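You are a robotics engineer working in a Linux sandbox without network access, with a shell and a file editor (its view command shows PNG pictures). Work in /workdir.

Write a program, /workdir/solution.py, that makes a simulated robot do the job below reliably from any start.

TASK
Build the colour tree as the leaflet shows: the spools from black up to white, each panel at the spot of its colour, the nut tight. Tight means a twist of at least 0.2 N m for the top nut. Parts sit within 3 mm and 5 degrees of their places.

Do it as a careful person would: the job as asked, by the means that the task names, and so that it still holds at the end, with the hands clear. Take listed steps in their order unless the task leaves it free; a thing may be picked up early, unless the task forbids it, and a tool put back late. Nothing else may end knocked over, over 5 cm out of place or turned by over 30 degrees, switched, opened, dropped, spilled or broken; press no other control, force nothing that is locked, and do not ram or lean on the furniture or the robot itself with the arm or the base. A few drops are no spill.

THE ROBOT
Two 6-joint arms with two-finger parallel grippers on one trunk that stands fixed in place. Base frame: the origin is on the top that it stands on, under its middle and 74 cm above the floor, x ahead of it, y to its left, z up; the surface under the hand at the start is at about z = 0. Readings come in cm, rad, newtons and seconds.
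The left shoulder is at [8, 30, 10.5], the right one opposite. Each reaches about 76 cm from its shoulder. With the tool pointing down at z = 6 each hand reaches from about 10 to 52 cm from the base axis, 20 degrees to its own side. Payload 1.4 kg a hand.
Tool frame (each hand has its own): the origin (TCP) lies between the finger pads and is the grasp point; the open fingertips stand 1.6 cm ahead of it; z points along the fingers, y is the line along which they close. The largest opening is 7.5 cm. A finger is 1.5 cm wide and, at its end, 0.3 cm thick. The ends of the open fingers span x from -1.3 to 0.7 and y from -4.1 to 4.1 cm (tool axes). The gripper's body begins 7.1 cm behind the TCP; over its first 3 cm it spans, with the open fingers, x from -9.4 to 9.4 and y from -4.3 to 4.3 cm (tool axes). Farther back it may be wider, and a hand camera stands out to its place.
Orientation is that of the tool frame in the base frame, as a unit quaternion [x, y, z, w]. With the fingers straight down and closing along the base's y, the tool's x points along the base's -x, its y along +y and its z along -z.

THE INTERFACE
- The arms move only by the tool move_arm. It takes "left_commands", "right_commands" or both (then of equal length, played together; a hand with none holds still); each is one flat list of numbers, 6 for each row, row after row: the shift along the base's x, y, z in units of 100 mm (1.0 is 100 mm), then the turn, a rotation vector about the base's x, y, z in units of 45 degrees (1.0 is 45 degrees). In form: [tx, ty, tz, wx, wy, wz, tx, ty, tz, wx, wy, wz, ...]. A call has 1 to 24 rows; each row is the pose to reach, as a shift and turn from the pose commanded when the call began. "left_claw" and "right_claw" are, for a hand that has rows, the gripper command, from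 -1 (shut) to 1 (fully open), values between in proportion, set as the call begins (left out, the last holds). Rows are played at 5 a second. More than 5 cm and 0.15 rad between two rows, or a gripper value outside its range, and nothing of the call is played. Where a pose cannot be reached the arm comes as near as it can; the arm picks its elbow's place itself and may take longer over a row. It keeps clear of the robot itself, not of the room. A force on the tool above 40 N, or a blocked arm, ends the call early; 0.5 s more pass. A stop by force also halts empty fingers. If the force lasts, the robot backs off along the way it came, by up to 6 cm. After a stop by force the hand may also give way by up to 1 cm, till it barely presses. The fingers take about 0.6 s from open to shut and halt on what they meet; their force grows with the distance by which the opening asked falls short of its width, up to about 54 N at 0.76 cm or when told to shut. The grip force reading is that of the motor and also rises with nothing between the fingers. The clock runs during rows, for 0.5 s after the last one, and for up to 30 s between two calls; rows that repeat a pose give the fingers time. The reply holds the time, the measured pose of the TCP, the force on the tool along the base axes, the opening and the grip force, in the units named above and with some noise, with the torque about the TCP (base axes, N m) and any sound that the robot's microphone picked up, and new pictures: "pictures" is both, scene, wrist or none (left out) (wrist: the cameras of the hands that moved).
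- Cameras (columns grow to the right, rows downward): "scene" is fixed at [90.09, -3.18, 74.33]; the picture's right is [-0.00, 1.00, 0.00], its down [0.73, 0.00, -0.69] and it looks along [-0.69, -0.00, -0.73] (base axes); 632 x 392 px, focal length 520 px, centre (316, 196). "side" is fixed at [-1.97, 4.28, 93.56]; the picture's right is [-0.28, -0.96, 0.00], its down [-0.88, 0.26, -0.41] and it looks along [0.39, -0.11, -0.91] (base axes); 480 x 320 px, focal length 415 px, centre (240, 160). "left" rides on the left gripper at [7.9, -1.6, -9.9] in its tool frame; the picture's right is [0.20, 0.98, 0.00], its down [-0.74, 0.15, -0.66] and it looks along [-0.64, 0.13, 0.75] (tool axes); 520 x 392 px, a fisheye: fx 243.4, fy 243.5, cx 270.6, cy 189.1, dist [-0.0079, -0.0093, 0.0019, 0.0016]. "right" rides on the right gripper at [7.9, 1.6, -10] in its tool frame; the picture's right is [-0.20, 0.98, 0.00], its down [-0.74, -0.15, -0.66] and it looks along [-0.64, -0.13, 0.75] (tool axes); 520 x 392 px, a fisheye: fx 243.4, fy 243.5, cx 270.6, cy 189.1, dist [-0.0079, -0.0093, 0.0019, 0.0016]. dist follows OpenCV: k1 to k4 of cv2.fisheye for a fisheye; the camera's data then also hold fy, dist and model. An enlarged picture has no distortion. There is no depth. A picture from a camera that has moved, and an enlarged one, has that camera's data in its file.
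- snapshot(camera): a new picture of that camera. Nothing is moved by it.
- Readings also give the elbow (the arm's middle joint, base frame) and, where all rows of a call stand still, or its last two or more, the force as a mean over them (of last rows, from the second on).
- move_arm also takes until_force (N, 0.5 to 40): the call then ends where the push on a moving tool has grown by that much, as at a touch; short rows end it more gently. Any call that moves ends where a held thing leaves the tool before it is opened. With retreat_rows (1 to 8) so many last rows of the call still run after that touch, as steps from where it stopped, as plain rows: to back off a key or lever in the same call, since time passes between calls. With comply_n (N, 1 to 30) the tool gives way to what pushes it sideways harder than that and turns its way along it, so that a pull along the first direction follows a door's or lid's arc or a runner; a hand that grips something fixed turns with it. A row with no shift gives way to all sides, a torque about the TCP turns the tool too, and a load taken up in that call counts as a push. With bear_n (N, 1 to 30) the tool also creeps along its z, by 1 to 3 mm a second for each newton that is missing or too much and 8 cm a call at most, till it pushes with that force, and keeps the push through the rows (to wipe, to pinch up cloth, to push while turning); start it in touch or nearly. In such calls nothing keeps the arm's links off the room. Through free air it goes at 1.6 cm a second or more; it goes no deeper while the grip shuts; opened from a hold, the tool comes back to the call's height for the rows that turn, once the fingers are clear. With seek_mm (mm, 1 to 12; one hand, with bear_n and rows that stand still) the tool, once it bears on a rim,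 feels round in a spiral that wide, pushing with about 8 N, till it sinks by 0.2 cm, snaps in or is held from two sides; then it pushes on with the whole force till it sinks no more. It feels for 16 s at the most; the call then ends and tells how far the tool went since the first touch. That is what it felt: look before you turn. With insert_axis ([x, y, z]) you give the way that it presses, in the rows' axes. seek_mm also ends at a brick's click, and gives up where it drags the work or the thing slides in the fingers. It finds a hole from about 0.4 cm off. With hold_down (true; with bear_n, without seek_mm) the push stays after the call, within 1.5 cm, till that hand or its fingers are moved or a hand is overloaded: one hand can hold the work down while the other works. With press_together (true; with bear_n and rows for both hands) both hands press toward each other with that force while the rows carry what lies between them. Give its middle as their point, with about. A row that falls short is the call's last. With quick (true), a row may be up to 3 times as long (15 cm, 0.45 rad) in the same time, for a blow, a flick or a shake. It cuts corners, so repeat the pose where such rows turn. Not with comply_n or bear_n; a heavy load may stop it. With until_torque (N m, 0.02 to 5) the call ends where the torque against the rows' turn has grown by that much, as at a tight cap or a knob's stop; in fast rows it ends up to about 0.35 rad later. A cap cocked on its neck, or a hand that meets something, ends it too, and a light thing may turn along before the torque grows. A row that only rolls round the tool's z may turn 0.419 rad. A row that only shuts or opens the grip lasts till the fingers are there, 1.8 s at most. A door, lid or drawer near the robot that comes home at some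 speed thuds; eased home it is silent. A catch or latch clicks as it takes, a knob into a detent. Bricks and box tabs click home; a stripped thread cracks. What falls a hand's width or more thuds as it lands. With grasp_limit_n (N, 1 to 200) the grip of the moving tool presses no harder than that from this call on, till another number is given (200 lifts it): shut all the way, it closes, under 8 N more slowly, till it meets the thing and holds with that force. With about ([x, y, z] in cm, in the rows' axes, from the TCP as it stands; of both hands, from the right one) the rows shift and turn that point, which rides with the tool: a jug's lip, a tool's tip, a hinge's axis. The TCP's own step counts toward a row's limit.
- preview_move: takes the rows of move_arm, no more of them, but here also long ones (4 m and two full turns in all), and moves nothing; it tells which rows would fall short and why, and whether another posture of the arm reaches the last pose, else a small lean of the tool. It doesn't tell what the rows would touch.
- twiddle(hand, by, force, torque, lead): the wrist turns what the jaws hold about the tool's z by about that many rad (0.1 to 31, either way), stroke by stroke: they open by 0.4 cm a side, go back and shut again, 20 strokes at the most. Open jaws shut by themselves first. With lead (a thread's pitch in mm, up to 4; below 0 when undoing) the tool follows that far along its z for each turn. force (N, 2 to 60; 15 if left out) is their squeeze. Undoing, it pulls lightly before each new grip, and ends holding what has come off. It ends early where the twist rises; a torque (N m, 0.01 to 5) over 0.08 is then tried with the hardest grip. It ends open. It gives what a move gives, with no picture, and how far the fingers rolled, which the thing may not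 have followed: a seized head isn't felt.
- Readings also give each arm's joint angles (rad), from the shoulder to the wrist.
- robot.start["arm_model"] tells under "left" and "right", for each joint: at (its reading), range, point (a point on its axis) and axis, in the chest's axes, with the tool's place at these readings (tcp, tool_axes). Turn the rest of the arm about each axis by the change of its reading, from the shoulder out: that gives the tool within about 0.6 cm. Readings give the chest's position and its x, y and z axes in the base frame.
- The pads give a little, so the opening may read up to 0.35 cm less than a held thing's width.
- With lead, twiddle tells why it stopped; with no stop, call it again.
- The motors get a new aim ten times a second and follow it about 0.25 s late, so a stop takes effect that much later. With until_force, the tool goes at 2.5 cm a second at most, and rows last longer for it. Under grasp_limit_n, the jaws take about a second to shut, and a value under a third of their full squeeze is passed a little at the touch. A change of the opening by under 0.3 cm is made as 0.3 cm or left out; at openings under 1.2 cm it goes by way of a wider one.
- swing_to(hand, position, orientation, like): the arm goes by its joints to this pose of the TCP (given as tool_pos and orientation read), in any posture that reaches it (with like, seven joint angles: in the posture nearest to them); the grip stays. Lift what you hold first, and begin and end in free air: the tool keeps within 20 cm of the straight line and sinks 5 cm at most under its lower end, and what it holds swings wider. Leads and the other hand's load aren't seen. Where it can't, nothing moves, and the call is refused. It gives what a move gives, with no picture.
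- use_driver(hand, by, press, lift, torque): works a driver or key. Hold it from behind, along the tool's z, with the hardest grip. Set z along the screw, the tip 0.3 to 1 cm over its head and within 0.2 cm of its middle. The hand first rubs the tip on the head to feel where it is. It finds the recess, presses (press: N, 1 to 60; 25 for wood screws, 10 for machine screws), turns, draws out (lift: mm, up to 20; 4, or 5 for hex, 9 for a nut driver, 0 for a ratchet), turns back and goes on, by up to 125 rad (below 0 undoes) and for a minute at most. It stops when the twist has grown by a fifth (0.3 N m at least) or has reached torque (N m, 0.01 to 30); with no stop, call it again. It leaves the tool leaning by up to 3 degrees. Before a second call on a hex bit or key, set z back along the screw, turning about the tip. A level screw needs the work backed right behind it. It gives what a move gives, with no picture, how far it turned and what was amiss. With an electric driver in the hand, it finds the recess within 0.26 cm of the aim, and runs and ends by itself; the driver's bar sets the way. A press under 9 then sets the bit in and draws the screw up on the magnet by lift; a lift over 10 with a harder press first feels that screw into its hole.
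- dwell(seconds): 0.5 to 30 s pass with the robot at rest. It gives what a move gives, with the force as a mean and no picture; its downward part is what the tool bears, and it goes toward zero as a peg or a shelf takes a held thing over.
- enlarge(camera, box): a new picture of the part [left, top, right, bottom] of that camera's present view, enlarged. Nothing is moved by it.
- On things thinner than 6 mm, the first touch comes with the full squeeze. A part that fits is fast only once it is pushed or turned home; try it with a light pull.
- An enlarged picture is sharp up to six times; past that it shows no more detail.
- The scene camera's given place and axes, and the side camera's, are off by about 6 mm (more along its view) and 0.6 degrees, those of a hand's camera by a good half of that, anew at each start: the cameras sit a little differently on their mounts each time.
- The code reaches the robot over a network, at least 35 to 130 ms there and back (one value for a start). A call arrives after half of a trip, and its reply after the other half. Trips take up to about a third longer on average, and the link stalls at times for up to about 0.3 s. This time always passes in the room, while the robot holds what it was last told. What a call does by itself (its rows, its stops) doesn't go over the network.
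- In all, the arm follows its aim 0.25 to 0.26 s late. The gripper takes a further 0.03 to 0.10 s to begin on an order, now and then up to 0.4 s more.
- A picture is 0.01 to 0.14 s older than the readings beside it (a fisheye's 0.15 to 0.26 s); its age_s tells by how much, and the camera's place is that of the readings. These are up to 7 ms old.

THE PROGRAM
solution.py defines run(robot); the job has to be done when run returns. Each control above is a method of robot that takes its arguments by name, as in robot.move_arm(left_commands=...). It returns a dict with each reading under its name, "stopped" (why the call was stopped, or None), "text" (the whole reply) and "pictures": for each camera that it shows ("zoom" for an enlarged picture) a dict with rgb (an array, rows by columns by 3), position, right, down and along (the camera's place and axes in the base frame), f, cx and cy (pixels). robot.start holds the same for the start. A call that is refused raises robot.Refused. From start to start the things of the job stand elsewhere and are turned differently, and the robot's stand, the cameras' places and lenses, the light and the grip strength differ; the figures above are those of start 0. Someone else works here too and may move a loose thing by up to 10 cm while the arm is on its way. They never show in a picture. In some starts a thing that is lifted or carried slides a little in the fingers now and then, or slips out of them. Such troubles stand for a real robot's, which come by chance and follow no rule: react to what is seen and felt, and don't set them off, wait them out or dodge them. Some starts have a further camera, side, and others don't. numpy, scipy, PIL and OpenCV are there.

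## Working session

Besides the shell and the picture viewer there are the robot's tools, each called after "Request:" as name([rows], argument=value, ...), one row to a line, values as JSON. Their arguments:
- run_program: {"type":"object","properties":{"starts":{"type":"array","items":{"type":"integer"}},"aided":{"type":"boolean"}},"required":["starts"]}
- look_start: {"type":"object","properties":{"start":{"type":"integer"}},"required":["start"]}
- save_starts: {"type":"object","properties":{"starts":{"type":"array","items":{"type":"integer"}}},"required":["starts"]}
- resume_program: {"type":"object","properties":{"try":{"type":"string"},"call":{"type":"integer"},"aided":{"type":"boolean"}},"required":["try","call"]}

Start 0 reads:
time: 0.0
left_tool_pos: [39.96, 29.63, 11.37]
left_orientation: [-0.005, 1.0, -0.005, 0.005]
left_contact_force: [-0.3, 0.7, 0.6]
left_torque: [0.0, -0.02, 0.01]
left_gripper_width: 7.5
left_gripper_force: 0.1
left_joint angles: [0.003, 0.426, 0.0, 1.347, 1.358, 1.56, 0.014]
left_elbow: [18.9, 29.89, 34.5]
right_tool_pos: [30.87, -29.67, 13.01]
right_orientation: [0.004, 1.0, 0.004, 0.004]
right_contact_force: [0.5, 0.9, 0.3]
right_torque: [0.03, 0.01, 0.03]
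right_gripper_width: 7.5
right_gripper_force: 0.0
right_joint angles: [0.005, 0.072, 0.0, 1.73, 1.333, 1.564, 0.014]
right_elbow: [9.91, -29.99, 36.78]
chest position: [-0.01, -0.01, 10.51]
chest axes: [[1.0, 0.0, 0.0], [0.0, 1.0, 0.0], [0.0, 0.0, 1.0]]
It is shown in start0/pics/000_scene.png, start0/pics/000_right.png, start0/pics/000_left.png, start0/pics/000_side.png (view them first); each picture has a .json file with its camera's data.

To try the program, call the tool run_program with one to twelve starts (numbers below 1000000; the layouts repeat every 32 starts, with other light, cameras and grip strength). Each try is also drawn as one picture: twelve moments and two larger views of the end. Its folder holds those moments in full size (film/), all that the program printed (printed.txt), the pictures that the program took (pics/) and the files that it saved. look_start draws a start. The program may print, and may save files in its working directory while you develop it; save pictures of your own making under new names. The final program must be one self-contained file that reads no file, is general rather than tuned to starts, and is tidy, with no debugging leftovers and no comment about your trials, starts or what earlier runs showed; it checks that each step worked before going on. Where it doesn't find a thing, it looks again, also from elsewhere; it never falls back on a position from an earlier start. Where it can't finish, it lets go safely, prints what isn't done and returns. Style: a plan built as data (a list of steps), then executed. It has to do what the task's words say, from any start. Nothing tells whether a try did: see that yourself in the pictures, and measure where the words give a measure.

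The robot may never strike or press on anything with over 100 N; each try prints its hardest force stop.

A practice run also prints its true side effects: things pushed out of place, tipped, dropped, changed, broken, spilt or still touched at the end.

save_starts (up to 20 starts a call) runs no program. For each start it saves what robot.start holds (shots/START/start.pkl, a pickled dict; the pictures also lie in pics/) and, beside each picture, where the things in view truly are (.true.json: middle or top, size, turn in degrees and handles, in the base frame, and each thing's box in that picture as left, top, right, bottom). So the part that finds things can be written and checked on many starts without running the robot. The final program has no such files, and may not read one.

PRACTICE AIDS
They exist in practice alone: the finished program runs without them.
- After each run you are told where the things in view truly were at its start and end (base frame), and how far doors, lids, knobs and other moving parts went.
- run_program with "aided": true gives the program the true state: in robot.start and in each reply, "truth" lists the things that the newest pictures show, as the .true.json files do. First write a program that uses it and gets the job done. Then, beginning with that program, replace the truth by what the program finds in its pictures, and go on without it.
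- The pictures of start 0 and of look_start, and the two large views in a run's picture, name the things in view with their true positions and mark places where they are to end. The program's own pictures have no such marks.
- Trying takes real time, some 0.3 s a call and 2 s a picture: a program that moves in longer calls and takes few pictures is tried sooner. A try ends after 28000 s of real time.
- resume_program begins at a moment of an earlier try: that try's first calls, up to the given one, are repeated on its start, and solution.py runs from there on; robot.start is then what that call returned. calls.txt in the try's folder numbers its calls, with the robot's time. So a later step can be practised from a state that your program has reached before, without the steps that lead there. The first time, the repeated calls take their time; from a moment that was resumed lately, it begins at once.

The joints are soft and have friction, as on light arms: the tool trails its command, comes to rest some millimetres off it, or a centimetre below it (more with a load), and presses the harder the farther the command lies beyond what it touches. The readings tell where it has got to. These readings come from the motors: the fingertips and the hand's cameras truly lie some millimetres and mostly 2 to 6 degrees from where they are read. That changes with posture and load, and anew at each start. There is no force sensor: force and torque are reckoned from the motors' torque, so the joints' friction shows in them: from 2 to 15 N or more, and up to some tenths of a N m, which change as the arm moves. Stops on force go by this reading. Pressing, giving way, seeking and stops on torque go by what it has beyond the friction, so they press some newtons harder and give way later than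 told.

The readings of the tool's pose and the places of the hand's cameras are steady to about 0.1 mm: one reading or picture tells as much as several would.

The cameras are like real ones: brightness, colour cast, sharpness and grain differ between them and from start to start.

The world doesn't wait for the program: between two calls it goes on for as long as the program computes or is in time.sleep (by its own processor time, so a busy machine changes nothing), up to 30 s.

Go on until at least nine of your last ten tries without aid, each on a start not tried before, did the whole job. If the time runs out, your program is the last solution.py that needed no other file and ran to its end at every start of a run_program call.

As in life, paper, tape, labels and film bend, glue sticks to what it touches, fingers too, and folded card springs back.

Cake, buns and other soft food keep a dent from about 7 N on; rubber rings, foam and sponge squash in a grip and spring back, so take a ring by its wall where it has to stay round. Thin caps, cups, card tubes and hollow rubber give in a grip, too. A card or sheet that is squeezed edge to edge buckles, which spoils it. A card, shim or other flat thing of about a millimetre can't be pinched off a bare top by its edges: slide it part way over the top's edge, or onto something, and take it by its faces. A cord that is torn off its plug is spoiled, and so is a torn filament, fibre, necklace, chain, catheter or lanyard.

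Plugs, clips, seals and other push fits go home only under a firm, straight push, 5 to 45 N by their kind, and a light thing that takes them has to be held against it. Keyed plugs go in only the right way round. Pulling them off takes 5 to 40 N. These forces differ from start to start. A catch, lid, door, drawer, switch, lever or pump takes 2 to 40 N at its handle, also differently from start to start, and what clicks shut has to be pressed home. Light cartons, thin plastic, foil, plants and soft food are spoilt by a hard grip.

```bash
cd /workdir; ls -laR . | head -50; cat start0/pics/*.json; nproc; free -g; python3 -V
```

```text
.:
total 16
drwxr-xr-x  4 agent agent 4096 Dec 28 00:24 .
drwxr-xr-x 22 root  root  4096 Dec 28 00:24 ..
drwxr-xr-x  2 agent agent 4096 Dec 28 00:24 pics
drwxr-xr-x  3 agent agent 4096 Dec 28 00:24 start0

./pics:
total 8
drwxr-xr-x 2 agent agent 4096 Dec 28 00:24 .
drwxr-xr-x 4 agent agent 4096 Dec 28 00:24 ..

./start0:
total 12
drwxr-xr-x 3 agent agent 4096 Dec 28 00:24 .
drwxr-xr-x 4 agent agent 4096 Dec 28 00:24 ..
drwxr-xr-x 2 agent agent 4096 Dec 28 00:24 pics

./start0/pics:
total 1232
drwxr-xr-x 2 agent agent   4096 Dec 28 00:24 .
drwxr-xr-x 3 agent agent   4096 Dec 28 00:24 ..
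-rw-r--r-- 1 agent agent    271 Jan  1  1970 000_left.json
-rw-r--r-- 1 agent agent 289604 Jan  1  1970 000_left.png
-rw-r--r-- 1 agent agent    272 Jan  1  1970 000_right.json
-rw-r--r-- 1 agent agent 320928 Jan  1  1970 000_right.png
-rw-r--r-- 1 agent agent    191 Jan  1  1970 000_scene.json
-rw-r--r-- 1 agent agent 362661 Jan  1  1970 000_scene.png
-rw-r--r-- 1 agent agent    192 Jan  1  1970 000_side.json
-rw-r--r-- 1 agent agent 256562 Jan  1  1970 000_side.png
{"position": [31.95, 27.98, 21.25], "right": [-0.2127, 0.977, -0.0114], "down": [0.7307, 0.1668, 0.662], "along": [0.6488, 0.1325, -0.7494], "f": 243.4, "cx": 270.6, "cy": 189.1, "fy": 243.5, "dist": [-0.0079, -0.0093, 0.0019, 0.0016], "model": "fisheye", "age_s": 0.188}{"position": [22.83, -28.03, 22.96], "right": [0.2099, 0.9776, 0.01], "down": [0.7332, -0.1643, 0.6599], "along": [0.6469, -0.1312, -0.7512], "f": 243.4, "cx": 270.6, "cy": 189.1, "fy": 243.5, "dist": [-0.0079, -0.0093, 0.0019, 0.0016], "model": "fisheye", "age_s": 0.243}{"position": [90.09, -3.18, 74.33], "right": [-0.003, 1.0, 0.0], "down": [0.7259, 0.0022, -0.6878], "along": [-0.6878, -0.0021, -0.7259], "f": 520.0, "cx": 316.0, "cy": 196.0, "age_s": 0.118}{"position": [-1.97, 4.28, 93.56], "right": [-0.2799, -0.96, 0.0], "down": [-0.8764, 0.2555, -0.4083], "along": [0.392, -0.1143, -0.9128], "f": 414.7, "cx": 240.0, "cy": 160.0, "age_s": 0.108}2
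               total        used        free      shared  buff/cache   available
Mem:               3           0           3           0           0           3
Swap:              0           0           0
Python 3.13.15
```

View /workdir/start0/pics/000_scene.png

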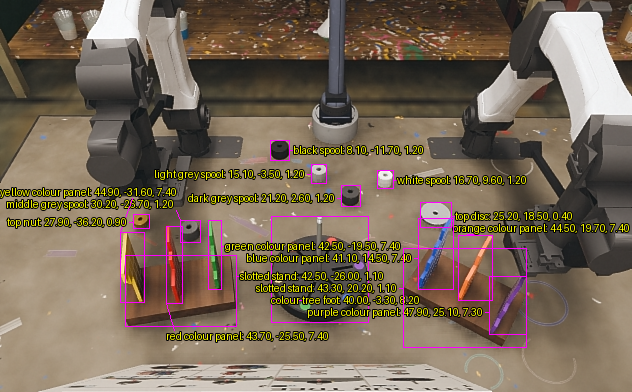

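View /workdir/start0/pics/000_right.png

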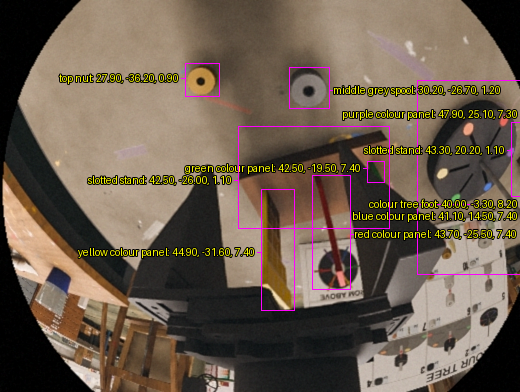

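View /workdir/start0/pics/000_left.png

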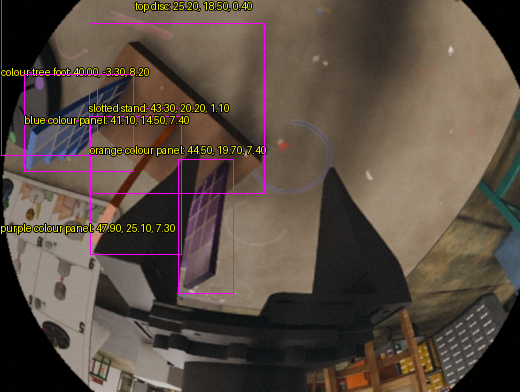

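View /workdir/start0/pics/000_side.png

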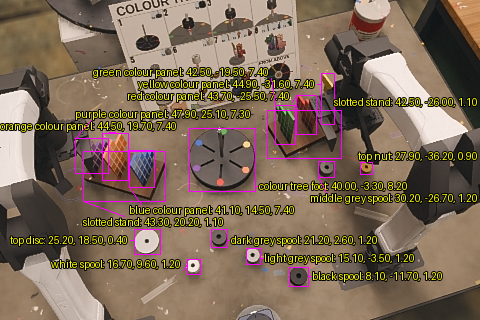

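Request:
save_starts(starts=[0,1,2,3,4,5,6,7,8,9,10,11,12,13,14,15])

```text
shots/0: start.pkl, pics/000_scene.true.json, pics/000_right.true.json, pics/000_left.true.json, pics/000_side.true.json
shots/1: start.pkl, pics/000_scene.true.json, pics/000_right.true.json, pics/000_left.true.json, pics/000_side.true.json
shots/2: start.pkl, pics/000_scene.true.json, pics/000_right.true.json, pics/000_left.true.json, pics/000_side.true.json
shots/3: start.pkl, pics/000_scene.true.json, pics/000_right.true.json, pics/000_left.true.json, pics/000_side.true.json
shots/4: start.pkl, pics/000_scene.true.json, pics/000_right.true.json, pics/000_left.true.json, pics/000_side.true.json
shots/5: start.pkl, pics/000_scene.true.json, pics/000_right.true.json, pics/000_left.true.json, pics/000_side.true.json
shots/6: start.pkl, pics/000_scene.true.json, pics/000_right.true.json, pics/000_left.true.json, pics/000_side.true.json
shots/7: start.pkl, pics/000_scene.true.json, pics/000_right.true.json, pics/000_left.true.json, pics/000_side.true.json
shots/8: start.pkl, pics/000_scene.true.json, pics/000_right.true.json, pics/000_left.true.json, pics/000_side.true.json
shots/9: start.pkl, pics/000_scene.true.json, pics/000_right.true.json, pics/000_left.true.json, pics/000_side.true.json
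shots/10: start.pkl, pics/000_scene.true.json, pics/000_right.true.json, pics/000_left.true.json, pics/000_side.true.json
shots/11: start.pkl, pics/000_scene.true.json, pics/000_right.true.json, pics/000_left.true.json, pics/000_side.true.json
shots/12: start.pkl, pics/000_scene.true.json, pics/000_right.true.json, pics/000_left.true.json, pics/000_side.true.json
shots/13: start.pkl, pics/000_scene.true.json, pics/000_right.true.json, pics/000_left.true.json, pics/000_side.true.json
shots/14: start.pkl, pics/000_scene.true.json, pics/000_right.true.json, pics/000_left.true.json, pics/000_side.true.json
shots/15: start.pkl, pics/000_scene.true.json, pics/000_right.true.json, pics/000_left.true.json, pics/000_side.true.json
```

```bash
cd /workdir; cat > solution.py <<'EOF'
from PIL import Image
def run(robot):
    print(robot.start.keys())
    print(robot.start['arm_model'])
    print(robot.start['text'])
    print(robot.start.get('truth'))
    for cam,box in [('side',[100,0,310,100]),('side',[105,0,205,66]),('side',[200,0,300,66]),('side',[105,40,205,106]),('side',[200,40,300,106]),('side',[180,115,270,200]),('scene',[260,200,380,330]),('scene',[400,190,540,350]),('scene',[110,200,250,340]),('scene',[260,130,400,220])]:
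        r=robot.enlarge(camera=cam,box=box)
        p=r['pictures']['zoom']
        print(p['rgb'].shape,{k:v for k,v in p.items() if k!='rgb'})
    print(r['text'])
EOF
```

```text
(no output)
```

Request:
run_program(starts=[0], aided=true)

```text
start 0: the program ran to its end; ended at 1 s after 10 calls; force stops 0; side effects: none; picture: runs/002_start0/film.png
truly, at the start (base frame, cm): colour tree foot middle [40.0, -3.3, 8.2], turned 161.0 degrees; black spool middle [8.1, -11.7, 1.2], turned -48.0 degrees; dark grey spool middle [21.2, 2.6, 1.2], turned 59.0 degrees; middle grey spool middle [30.2, -26.7, 1.2], turned -100.0 degrees; light grey spool middle [15.1, -3.5, 1.2], turned 4.0 degrees; white spool middle [16.7, 9.6, 1.2], turned -3.0 degrees; red colour panel middle [43.7, -25.5, 7.4], turned 11.0 degrees; orange colour panel middle [44.5, 19.7, 7.4], turned -33.0 degrees; yellow colour panel middle [44.9, -31.6, 7.4], turned 11.0 degrees; green colour panel middle [42.5, -19.5, 7.4], turned 11.0 degrees; blue colour panel middle [41.1, 14.5, 7.4], turned -33.0 degrees; purple colour panel middle [47.9, 25.1, 7.3], turned -33.0 degrees; top disc middle [25.2, 18.5, 0.4], turned -100.0 degrees; top nut middle [27.9, -36.2, 0.9], turned -19.0 degrees; slotted stand middle [43.3, 20.2, 1.1], turned -33.0 degrees; slotted stand middle [42.5, -26.0, 1.1], turned 11.0 degrees
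truly, at the end (base frame, cm): colour tree foot middle [40.0, -3.3, 8.2], turned 161.0 degrees; black spool middle [8.1, -11.7, 1.2], turned -48.0 degrees; dark grey spool middle [21.2, 2.6, 1.2], turned 59.0 degrees; middle grey spool middle [30.2, -26.7, 1.2], turned -100.0 degrees; light grey spool middle [15.1, -3.5, 1.2], turned 4.0 degrees; white spool middle [16.7, 9.6, 1.2], turned -3.0 degrees; red colour panel middle [43.7, -25.5, 7.4], turned 11.0 degrees; orange colour panel middle [44.5, 19.7, 7.4], turned -33.0 degrees; yellow colour panel middle [44.9, -31.6, 7.4], turned 11.0 degrees; green colour panel middle [42.5, -19.5, 7.4], turned 11.0 degrees; blue colour panel middle [41.1, 14.5, 7.4], turned -33.0 degrees; purple colour panel middle [47.9, 25.1, 7.3], turned -33.0 degrees; top disc middle [25.2, 18.5, 0.4], turned -100.0 degrees; top nut middle [27.9, -36.2, 0.9], turned -19.0 degrees; slotted stand middle [43.3, 20.2, 1.1], turned -33.0 degrees; slotted stand middle [42.5, -26.0, 1.1], turned 11.0 degrees
 2.2]}]
(320, 480, 3) {'position': array([-1.97,  4.28, 93.56]), 'right': array([-0.2799, -0.96  ,  0.    ]), 'down': array([-0.8764,  0.2555, -0.4083]), 'along': array([ 0.392 , -0.1143, -0.9128]), 'f': 947.9, 'cx': 320.0, 'cy': 365.7, 'age_s': 0.121}
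(320, 480, 3) {'position': array([-1.97,  4.28, 93.56]), 'right': array([-0.2799, -0.96  ,  0.    ]), 'down': array([-0.8764,  0.2555, -0.4083]), 'along': array([ 0.392 , -0.1143, -0.9128]), 'f': 1990.6, 'cx': 648.0, 'cy': 768.0, 'age_s': 0.088}
(320, 480, 3) {'position': array([-1.97,  4.28, 93.56]), 'right': array([-0.2799, -0.96  ,  0.    ]), 'down': array([-0.8764,  0.2555, -0.4083]), 'along': array([ 0.392 , -0.1143, -0.9128]), 'f': 1990.6, 'cx': 192.0, 'cy': 768.0, 'age_s': 0.111}
(320, 480, 3) {'position': array([-1.97,  4.28, 93.56]), 'right': array([-0.2799, -0.96  ,  0.    ]), 'down': array([-0.8764,  0.2555, -0.4083]), 'along': array([ 0.392 , -0.1143, -0.9128]), 'f': 1990.6, 'cx': 648.0, 'cy': 577.6, 'age_s': 0.078}
(320, 480, 3) {'position': array([-1.97,  4.28, 93.56]), 'right': array([-0.2799, -0.96  ,  0.    ]), 'down': array([-0.8764,  0.2555, -0.4083]), 'along': array([ 0.392 , -0.1143, -0.9128]), 'f': 1990.6, 'cx': 192.0, 'cy': 577.6, 'age_s': 0.101}
(320, 480, 3) {'position': array([-1.97,  4.28, 93.56]), 'right': array([-0.2799, -0.96  ,  0.    ]), 'down': array([-0.8764,  0.2555, -0.4083]), 'along': array([ 0.392 , -0.1143, -0.9128]), 'f': 1561.2, 'cx': 296.5, 'cy': 169.4, 'age_s': 0.067}
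(392, 632, 3) {'position': array([90.09, -3.18, 74.33]), 'right': array([-0.003,  1.   ,  0.   ]), 'down': array([ 0.7259,  0.0022, -0.6878]), 'along': array([-0.6878, -0.0021, -0.7259]), 'f': 1568.1, 'cx': 303.9, 'cy': -12.1, 'age_s': 0.101}
(392, 632, 3) {'position': array([90.09, -3.18, 74.33]), 'right': array([-0.003,  1.   ,  0.   ]), 'down': array([ 0.7259,  0.0022, -0.6878]), 'along': array([-0.6878, -0.0021, -0.7259]), 'f': 1274.1, 'cx': -61.3, 'cy': 14.7, 'age_s': 0.067}
(392, 632, 3) {'position': array([90.09, -3.18, 74.33]), 'right': array([-0.003,  1.   ,  0.   ]), 'down': array([ 0.7259,  0.0022, -0.6878]), 'along': array([-0.6878, -0.0021, -0.7259]), 'f': 1456.1, 'cx': 696.8, 'cy': -11.2, 'age_s': 0.101}
(392, 632, 3) {'position': array([90.09, -3.18, 74.33]), 'right': array([-0.003,  1.   ,  0.   ]), 'down': array([ 0.7259,  0.0022, -0.6878]), 'along': array([-0.6878, -0.0021, -0.7259]), 'f': 2265.1, 'cx': 255.0, 'cy': 287.5, 'age_s': 0.067}
4.36 times; it has an f, cx and cy of its own
```

```bash
cd /workdir; ls -R runs; cat runs/002_start0/printed.txt | head -50; cat shots/0/pics/000_scene.true.json; ls shots/0/pics
```

```text
runs:
002_start0

runs/002_start0:
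calls.txt
film
film.png
pics
printed.txt
solution.py

runs/002_start0/film:
00_0s.png
01_0s.png
02_0s.png
03_0s.png
04_0s.png
05_0s.png
06_1s.png
07_1s.png
08_1s.png
09_1s.png
10_1s.png
11_1s.png

runs/002_start0/pics:
000_left.json
000_left.png
000_right.json
000_right.png
000_scene.json
000_scene.png
000_side.json
000_side.png
001_zoom.json
001_zoom.png
002_zoom.json
002_zoom.png
003_zoom.json
003_zoom.png
004_zoom.json
004_zoom.png
005_zoom.json
005_zoom.png
006_zoom.json
006_zoom.png
007_zoom.json
007_zoom.png
008_zoom.json
008_zoom.png
009_zoom.json
009_zoom.png
010_zoom.json
010_zoom.png
dict_keys(['stopped', 'text', 'time', 'left_tool_pos', 'left_orientation', 'left_contact_force', 'left_torque', 'left_gripper_width', 'left_gripper_force', 'left_joint angles', 'left_elbow', 'right_tool_pos', 'right_orientation', 'right_contact_force', 'right_torque', 'right_gripper_width', 'right_gripper_force', 'right_joint angles', 'right_elbow', 'chest position', 'chest axes', 'truth', 'pictures', 'arm_model'])
{'left': {'at': [0.00419, 0.42638, 0.0, 1.34809, 1.35717, 1.56015, 0.01396], 'range': [[-2.58309, 3.01942], [-1.53589, 2.05949], [0.0, 0.0], [0.03491, 3.05433], [-1.53589, 1.53589], [0.03491, 3.10669], [-2.05949, 2.05949]], 'point': [[6.0, 30.0, -4.09], [8.0, 29.99, 0.0], [8.0, 29.99, 0.0], [18.92, 29.94, 24.04], [44.13, 29.84, 24.96], [48.15, 29.83, 17.6], [44.24, 29.8, 14.03]], 'axis': [[0.0, 0.0, -1.0], [0.0041, 1.0, 0.0], [0.0, 0.0, 0.0], [0.0041, 1.0, 0.0], [0.0041, 1.0, 0.0], [0.9999, -0.0041, 0.01], [-0.01, 0.0107, 0.9999]], 'slides': [False, False, False, False, False, False, False], 'tcp': [39.97, 29.62, 0.89], 'tool_axes': [[-0.9999, -0.0098, -0.0099], [-0.0097, 0.9999, -0.0108], [0.01, -0.0107, -0.9999]]}, 'right': {'at': [0.00559, 0.07138, 0.0, 1.7298, 1.33361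, 1.56312, 0.01344], 'range': [[-2.58309, 3.01942], [-1.53589, 2.05949], [0.0, 0.0], [0.03491, 3.05433], [-1.53589, 1.53589], [0.03491, 3.10669], [-2.05949, 2.05949]], 'point': [[6.0, -30.0, -4.09], [8.0, -29.99, 0.0], [8.0, -29.99, 0.0], [9.88, -29.98, 26.34], [35.1, -29.83, 26.58], [39.1, -29.81, 19.21], [35.18, -29.81, 15.65]], 'axis': [[0.0, 0.0, 1.0], [-0.0056, 1.0, 0.0], [0.0, 0.0, 0.0], [-0.0056, 1.0, 0.0], [-0.0056, 1.0, 0.0], [-1.0, -0.0056, -0.0068], [0.0067, 0.0078, -0.9999]], 'slides': [False, False, False, False, False, False, False], 'tcp': [30.87, -29.67, 2.52], 'tool_axes': [[-0.9999, 0.0079, -0.0067], [0.0078, 0.9999, 0.0078], [0.0067, 0.0078, -0.9999]]}}
time: 0.0
left_tool_pos: [39.96, 29.63, 11.37]
left_orientation: [-0.005, 1.0, -0.005, 0.005]
left_contact_force: [-0.3, 0.7, 0.6]
left_torque: [0.0, -0.02, 0.01]
left_gripper_width: 7.5
left_gripper_force: 0.1
left_joint angles: [0.003, 0.426, 0.0, 1.347, 1.358, 1.56, 0.014]
left_elbow: [18.9, 29.89, 34.5]
right_tool_pos: [30.87, -29.67, 13.01]
right_orientation: [0.004, 1.0, 0.004, 0.004]
right_contact_force: [0.5, 0.9, 0.3]
right_torque: [0.03, 0.01, 0.03]
right_gripper_width: 7.5
right_gripper_force: 0.0
right_joint angles: [0.005, 0.072, 0.0, 1.73, 1.333, 1.564, 0.014]
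right_elbow: [9.91, -29.99, 36.78]
chest position: [-0.01, -0.01, 10.51]
chest axes: [[1.0, 0.0, 0.0], [0.0, 1.0, 0.0], [0.0, 0.0, 1.0]]
[{'name': 'colour tree foot', 'centre': [40.0, -3.3, 8.2], 'size': [16.0, 16.0, 16.3], 'yaw': 161.0, 'tilt': 0, 'foot_top_z': [0.0, 16.3]}, {'name': 'black spool', 'centre': [8.1, -11.7, 1.2], 'size': [3.8, 3.6, 2.4], 'yaw': -48.0, 'tilt': 0, 'foot_top_z': [0.0, 2.4]}, {'name': 'dark grey spool', 'centre': [21.2, 2.6, 1.2], 'size': [3.6, 3.4, 2.4], 'yaw': 59.0, 'tilt': 0, 'foot_top_z': [0.0, 2.4]}, {'name': 'middle grey spool', 'centre': [30.2, -26.7, 1.2], 'size': [3.3, 3.1, 2.4], 'yaw': -100.0, 'tilt': 0, 'foot_top_z': [0.0, 2.4]}, {'name': 'light grey spool', 'centre': [15.1, -3.5, 1.2], 'size': [3.0, 2.9, 2.4], 'yaw': 4.0, 'tilt': 0, 'foot_top_z': [0.0, 2.4]}, {'name': 'white spool', 'centre': [16.7, 9.6, 1.2], 'size': [2.8, 2.7, 2.4], 'yaw': -3.0, 'tilt': 0, 'foot_top_z': [0.0, 2.4]}, {'name': 'red colour panel', 'centre': [43.7, -25.5, 7.4], 'size': [7.5, 0.5, 13.5], 'yaw': 11.0, 'tilt': 2, 'foot_top_z': [0.6, 14.1]}, {'name': 'orange colour panel', 'centre': [44.5, 19.7, 7.4], 'size': [7.5, 0.5, 13.5], 'yaw': -33.0, 'tilt': 2, 'foot_top_z': [0.6, 14.1]}, {'name': 'yellow colour panel', 'centre': [44.9, -31.6, 7.4], 'size': [7.5, 0.5, 13.5], 'yaw': 11.0, 'tilt': 2, 'foot_top_z': [0.6, 14.1]}, {'name': 'green colour panel', 'centre': [42.5, -19.5, 7.4], 'size': [7.5, 0.5, 13.5], 'yaw': 11.0, 'tilt': 2, 'foot_top_z': [0.6, 14.1]}, {'name': 'blue colour panel', 'centre': [41.1, 14.5, 7.4], 'size': [7.5, 0.5, 13.5], 'yaw': -33.0, 'tilt': 2, 'foot_top_z': [0.6, 14.1]}, {'name': 'purple colour panel', 'centre': [47.9, 25.1, 7.3], 'size': [7.5, 0.5, 13.5], 'yaw': -33.0, 'tilt': 4, 'foot_top_z': [0.6, 14.1]}, {'name': 'top disc', 'centre':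 [25.2, 18.5, 0.4], 'size': [5.6, 5.6, 0.8], 'yaw': -100.0, 'tilt': 0, 'foot_top_z': [0.0, 0.8]}, {'name': 'top nut', 'centre': [27.9, -36.2, 0.9], 'size': [2.8, 2.8, 1.7], 'yaw': -19.0, 'tilt': 0, 'foot_top_z': [0.0, 1.7]}, {'name': 'slotted stand', 'centre': [43.3, 20.2, 1.1], 'size': [9.5, 17.0, 2.2], 'yaw': -33.0, 'tilt': 0, 'foot_top_z': [0.0, 2.2]}, {'name': 'slotted stand', 'centre': [42.5, -26.0, 1.1], 'size': [9.5, 17.0, 2.2], 'yaw': 11.0, 'tilt': 0, 'foot_top_z': [0.0, 2.2]}]
(320, 480, 3) {'position': array([-1.97,  4.28, 93.56]), 'right': array([-0.2799, -0.96  ,  0.    ]), 'down': array([-0.8764,  0.2555, -0.4083]), 'along': array([ 0.392 , -0.1143, -0.9128]), 'f': 947.9, 'cx': 320.0, 'cy': 365.7, 'age_s': 0.121}
(320, 480, 3) {'position': array([-1.97,  4.28, 93.56]), 'right': array([-0.2799, -0.96  ,  0.    ]), 'down': array([-0.8764,  0.2555, -0.4083]), 'along': array([ 0.392 , -0.1143, -0.9128]), 'f': 1990.6, 'cx': 648.0, 'cy': 768.0, 'age_s': 0.088}
(320, 480, 3) {'position': array([-1.97,  4.28, 93.56]), 'right': array([-0.2799, -0.96  ,  0.    ]), 'down': array([-0.8764,  0.2555, -0.4083]), 'along': array([ 0.392 , -0.1143, -0.9128]), 'f': 1990.6, 'cx': 192.0, 'cy': 768.0, 'age_s': 0.111}
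(320, 480, 3) {'position': array([-1.97,  4.28, 93.56]), 'right': array([-0.2799, -0.96  ,  0.    ]), 'down': array([-0.8764,  0.2555, -0.4083]), 'along': array([ 0.392 , -0.1143, -0.9128]), 'f': 1990.6, 'cx': 648.0, 'cy': 577.6, 'age_s': 0.078}
(320, 480, 3) {'position': array([-1.97,  4.28, 93.56]), 'right': array([-0.2799, -0.96  ,  0.    ]), 'down': array([-0.8764,  0.2555, -0.4083]), 'along': array([ 0.392 , -0.1143, -0.9128]), 'f': 1990.6, 'cx': 192.0, 'cy': 577.6, 'age_s': 0.101}
(320, 480, 3) {'position': array([-1.97,  4.28, 93.56]), 'right': array([-0.2799, -0.96  ,  0.    ]), 'down': array([-0.8764,  0.2555, -0.4083]), 'along': array([ 0.392 , -0.1143, -0.9128]), 'f': 1561.2, 'cx': 296.5, 'cy': 169.4, 'age_s': 0.067}
(392, 632, 3) {'position': array([90.09, -3.18, 74.33]), 'right': array([-0.003,  1.   ,  0.   ]), 'down': array([ 0.7259,  0.0022, -0.6878]), 'along': array([-0.6878, -0.0021, -0.7259]), 'f': 1568.1, 'cx': 303.9, 'cy': -12.1, 'age_s': 0.101}
(392, 632, 3) {'position': array([90.09, -3.18, 74.33]), 'right': array([-0.003,  1.   ,  0.   ]), 'down': array([ 0.7259,  0.0022, -0.6878]), 'along': array([-0.6878, -0.0021, -0.7259]), 'f': 1274.1, 'cx': -61.3, 'cy': 14.7, 'age_s': 0.067}
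(392, 632, 3) {'position': array([90.09, -3.18, 74.33]), 'right': array([-0.003,  1.   ,  0.   ]), 'down': array([ 0.7259,  0.0022, -0.6878]), 'along': array([-0.6878, -0.0021, -0.7259]), 'f': 1456.1, 'cx': 696.8, 'cy': -11.2, 'age_s': 0.101}
(392, 632, 3) {'position': array([90.09, -3.18, 74.33]), 'right': array([-0.003,  1.   ,  0.   ]), 'down': array([ 0.7259,  0.0022, -0.6878]), 'along': array([-0.6878, -0.0021, -0.7259]), 'f': 2265.1, 'cx': 255.0, 'cy': 287.5, 'age_s': 0.067}
4.36 times; it has an f, cx and cy of its own
{"time_s": 0.0, "things": [{"name": "colour tree foot", "centre": [40.0, -3.3, 8.2], "size": [16.0, 16.0, 16.3], "yaw": 161.0, "tilt": 0, "foot_top_z": [0.0, 16.3], "box": [271, 216, 368, 322]}, {"name": "black spool", "centre": [8.1, -11.7, 1.2], "size": [3.8, 3.6, 2.4], "yaw": -48.0, "tilt": 0, "foot_top_z": [0.0, 2.4], "box": [270, 140, 289, 160]}, {"name": "dark grey spool", "centre": [21.2, 2.6, 1.2], "size": [3.6, 3.4, 2.4], "yaw": 59.0, "tilt": 0, "foot_top_z": [0.0, 2.4], "box": [341, 185, 360, 206]}, {"name": "middle grey spool", "centre": [30.2, -26.7, 1.2], "size": [3.3, 3.1, 2.4], "yaw": -100.0, "tilt": 0, "foot_top_z": [0.0, 2.4], "box": [180, 220, 200, 242]}, {"name": "light grey spool", "centre": [15.1, -3.5, 1.2], "size": [3.0, 2.9, 2.4], "yaw": 4.0, "tilt": 0, "foot_top_z": [0.0, 2.4], "box": [311, 164, 326, 183]}, {"name": "white spool", "centre": [16.7, 9.6, 1.2], "size": [2.8, 2.7, 2.4], "yaw": -3.0, "tilt": 0, "foot_top_z": [0.0, 2.4], "box": [377, 170, 393, 188]}, {"name": "red colour panel", "centre": [43.7, -25.5, 7.4], "size": [7.5, 0.5, 13.5], "yaw": 11.0, "tilt": 2, "foot_top_z": [0.6, 14.1], "box": [166, 226, 182, 303]}, {"name": "orange colour panel", "centre": [44.5, 19.7, 7.4], "size": [7.5, 0.5, 13.5], "yaw": -33.0, "tilt":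 2, "foot_top_z": [0.6, 14.1], "box": [458, 235, 492, 300]}, {"name": "yellow colour panel", "centre": [44.9, -31.6, 7.4], "size": [7.5, 0.5, 13.5], "yaw": 11.0, "tilt": 2, "foot_top_z": [0.6, 14.1], "box": [120, 232, 144, 302]}, {"name": "green colour panel", "centre": [42.5, -19.5, 7.4], "size": [7.5, 0.5, 13.5], "yaw": 11.0, "tilt": 2, "foot_top_z": [0.6, 14.1], "box": [208, 220, 221, 289]}, {"name": "blue colour panel", "centre": [41.1, 14.5, 7.4], "size": [7.5, 0.5, 13.5], "yaw": -33.0, "tilt": 2, "foot_top_z": [0.6, 14.1], "box": [418, 218, 453, 289]}, {"name": "purple colour panel", "centre": [47.9, 25.1, 7.3], "size": [7.5, 0.5, 13.5], "yaw": -33.0, "tilt": 4, "foot_top_z": [0.6, 14.1], "box": [489, 276, 526, 334]}, {"name": "top disc", "centre": [25.2, 18.5, 0.4], "size": [5.6, 5.6, 0.8], "yaw": -100.0, "tilt": 0, "foot_top_z": [0.0, 0.8], "box": [420, 202, 451, 227]}, {"name": "top nut", "centre": [27.9, -36.2, 0.9], "size": [2.8, 2.8, 1.7], "yaw": -19.0, "tilt": 0, "foot_top_z": [0.0, 1.7], "box": [133, 214, 149, 228]}, {"name": "slotted stand", "centre": [43.3, 20.2, 1.1], "size": [9.5, 17.0, 2.2], "yaw": -33.0, "tilt": 0, "foot_top_z": [0.0, 2.2], "box": [403, 248, 526, 347]}, {"name": "slotted stand", "centre": [42.5, -26.0, 1.1], "size": [9.5, 17.0, 2.2], "yaw": 11.0, "tilt": 0, "foot_top_z": [0.0, 2.2], "box": [125, 255, 236, 326]}]}000_left.json
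000_left.png
000_left.true.json
000_right.json
000_right.png
000_right.true.json
000_scene.json
000_scene.png
000_scene.true.json
000_side.json
000_side.png
000_side.true.json
```

View /workdir/runs/002_start0/film.png

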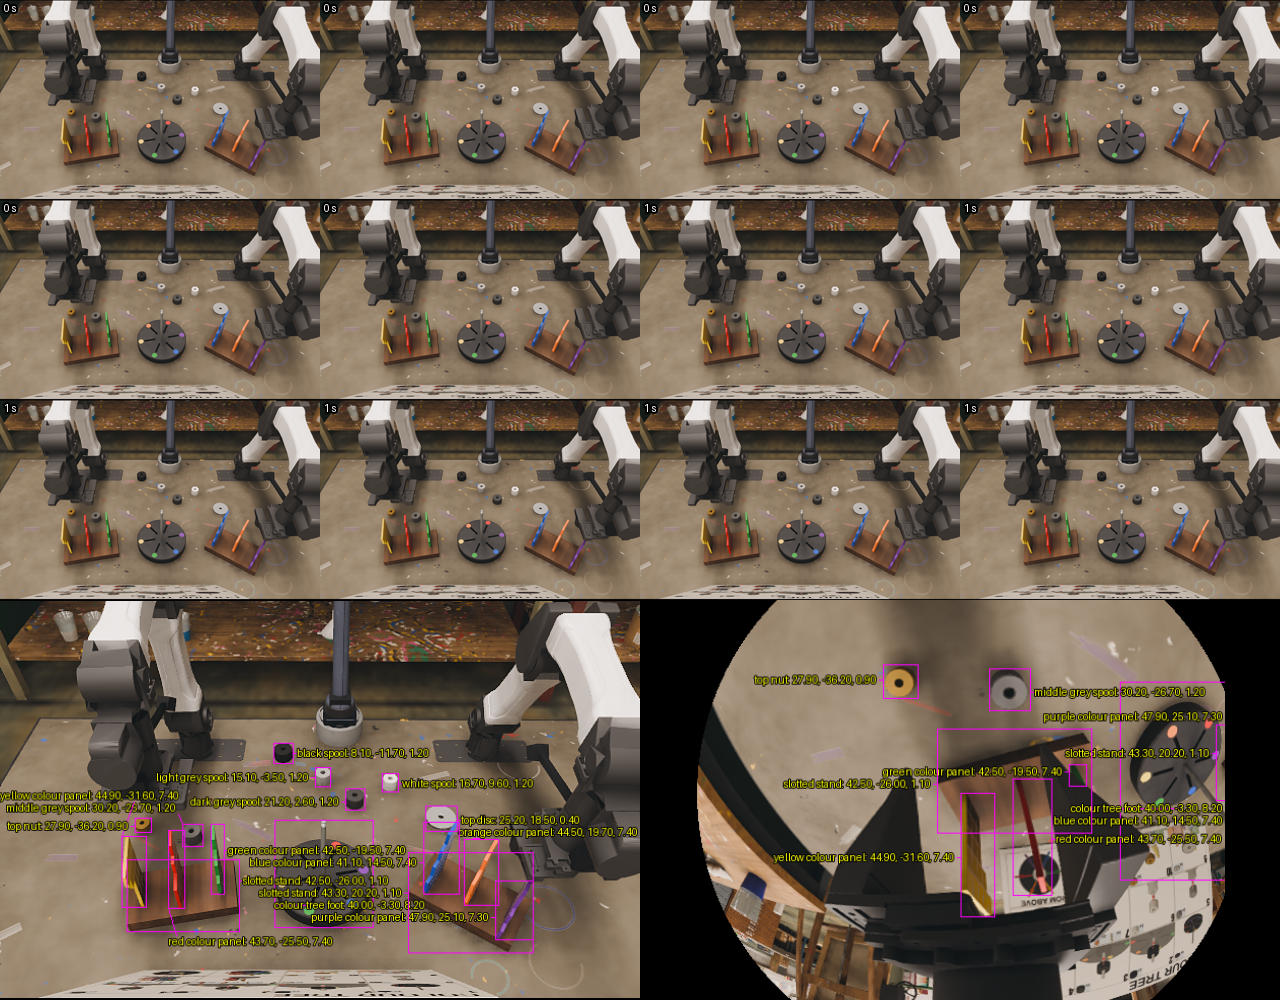

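```bash
cd /workdir; cat > mont.py <<'EOF'
import sys
from PIL import Image, ImageDraw
def mont(files,out,cols=2,scale=1.0,label=True):
    ims=[Image.open(f).convert('RGB') for f in files]
    ims=[i.resize((int(i.width*scale),int(i.height*scale)),Image.LANCZOS) for i in ims]
    w=max(i.width for i in ims);h=max(i.height for i in ims)
    rows=(len(ims)+cols-1)//cols
    M=Image.new('RGB',(w*cols,h*rows))
    for k,i in enumerate(ims):
        if label: ImageDraw.Draw(i).text((3,3),'/'.join(files[k].split('/')[-3:]),fill=(255,255,0))
        M.paste(i,((k%cols)*w,(k//cols)*h))
    M.save(out)
if __name__=='__main__':
    mont(sys.argv[4:],sys.argv[1],int(sys.argv[2]),float(sys.argv[3]))
EOF
python3 mont.py /tmp/a.png 2 1.5 runs/002_start0/pics/00[2-5]_zoom.png; python3 mont.py /tmp/b.png 2 1.0 runs/002_start0/pics/00[16789]_zoom.png runs/002_start0/pics/010_zoom.png
```

```text
(no output)
```

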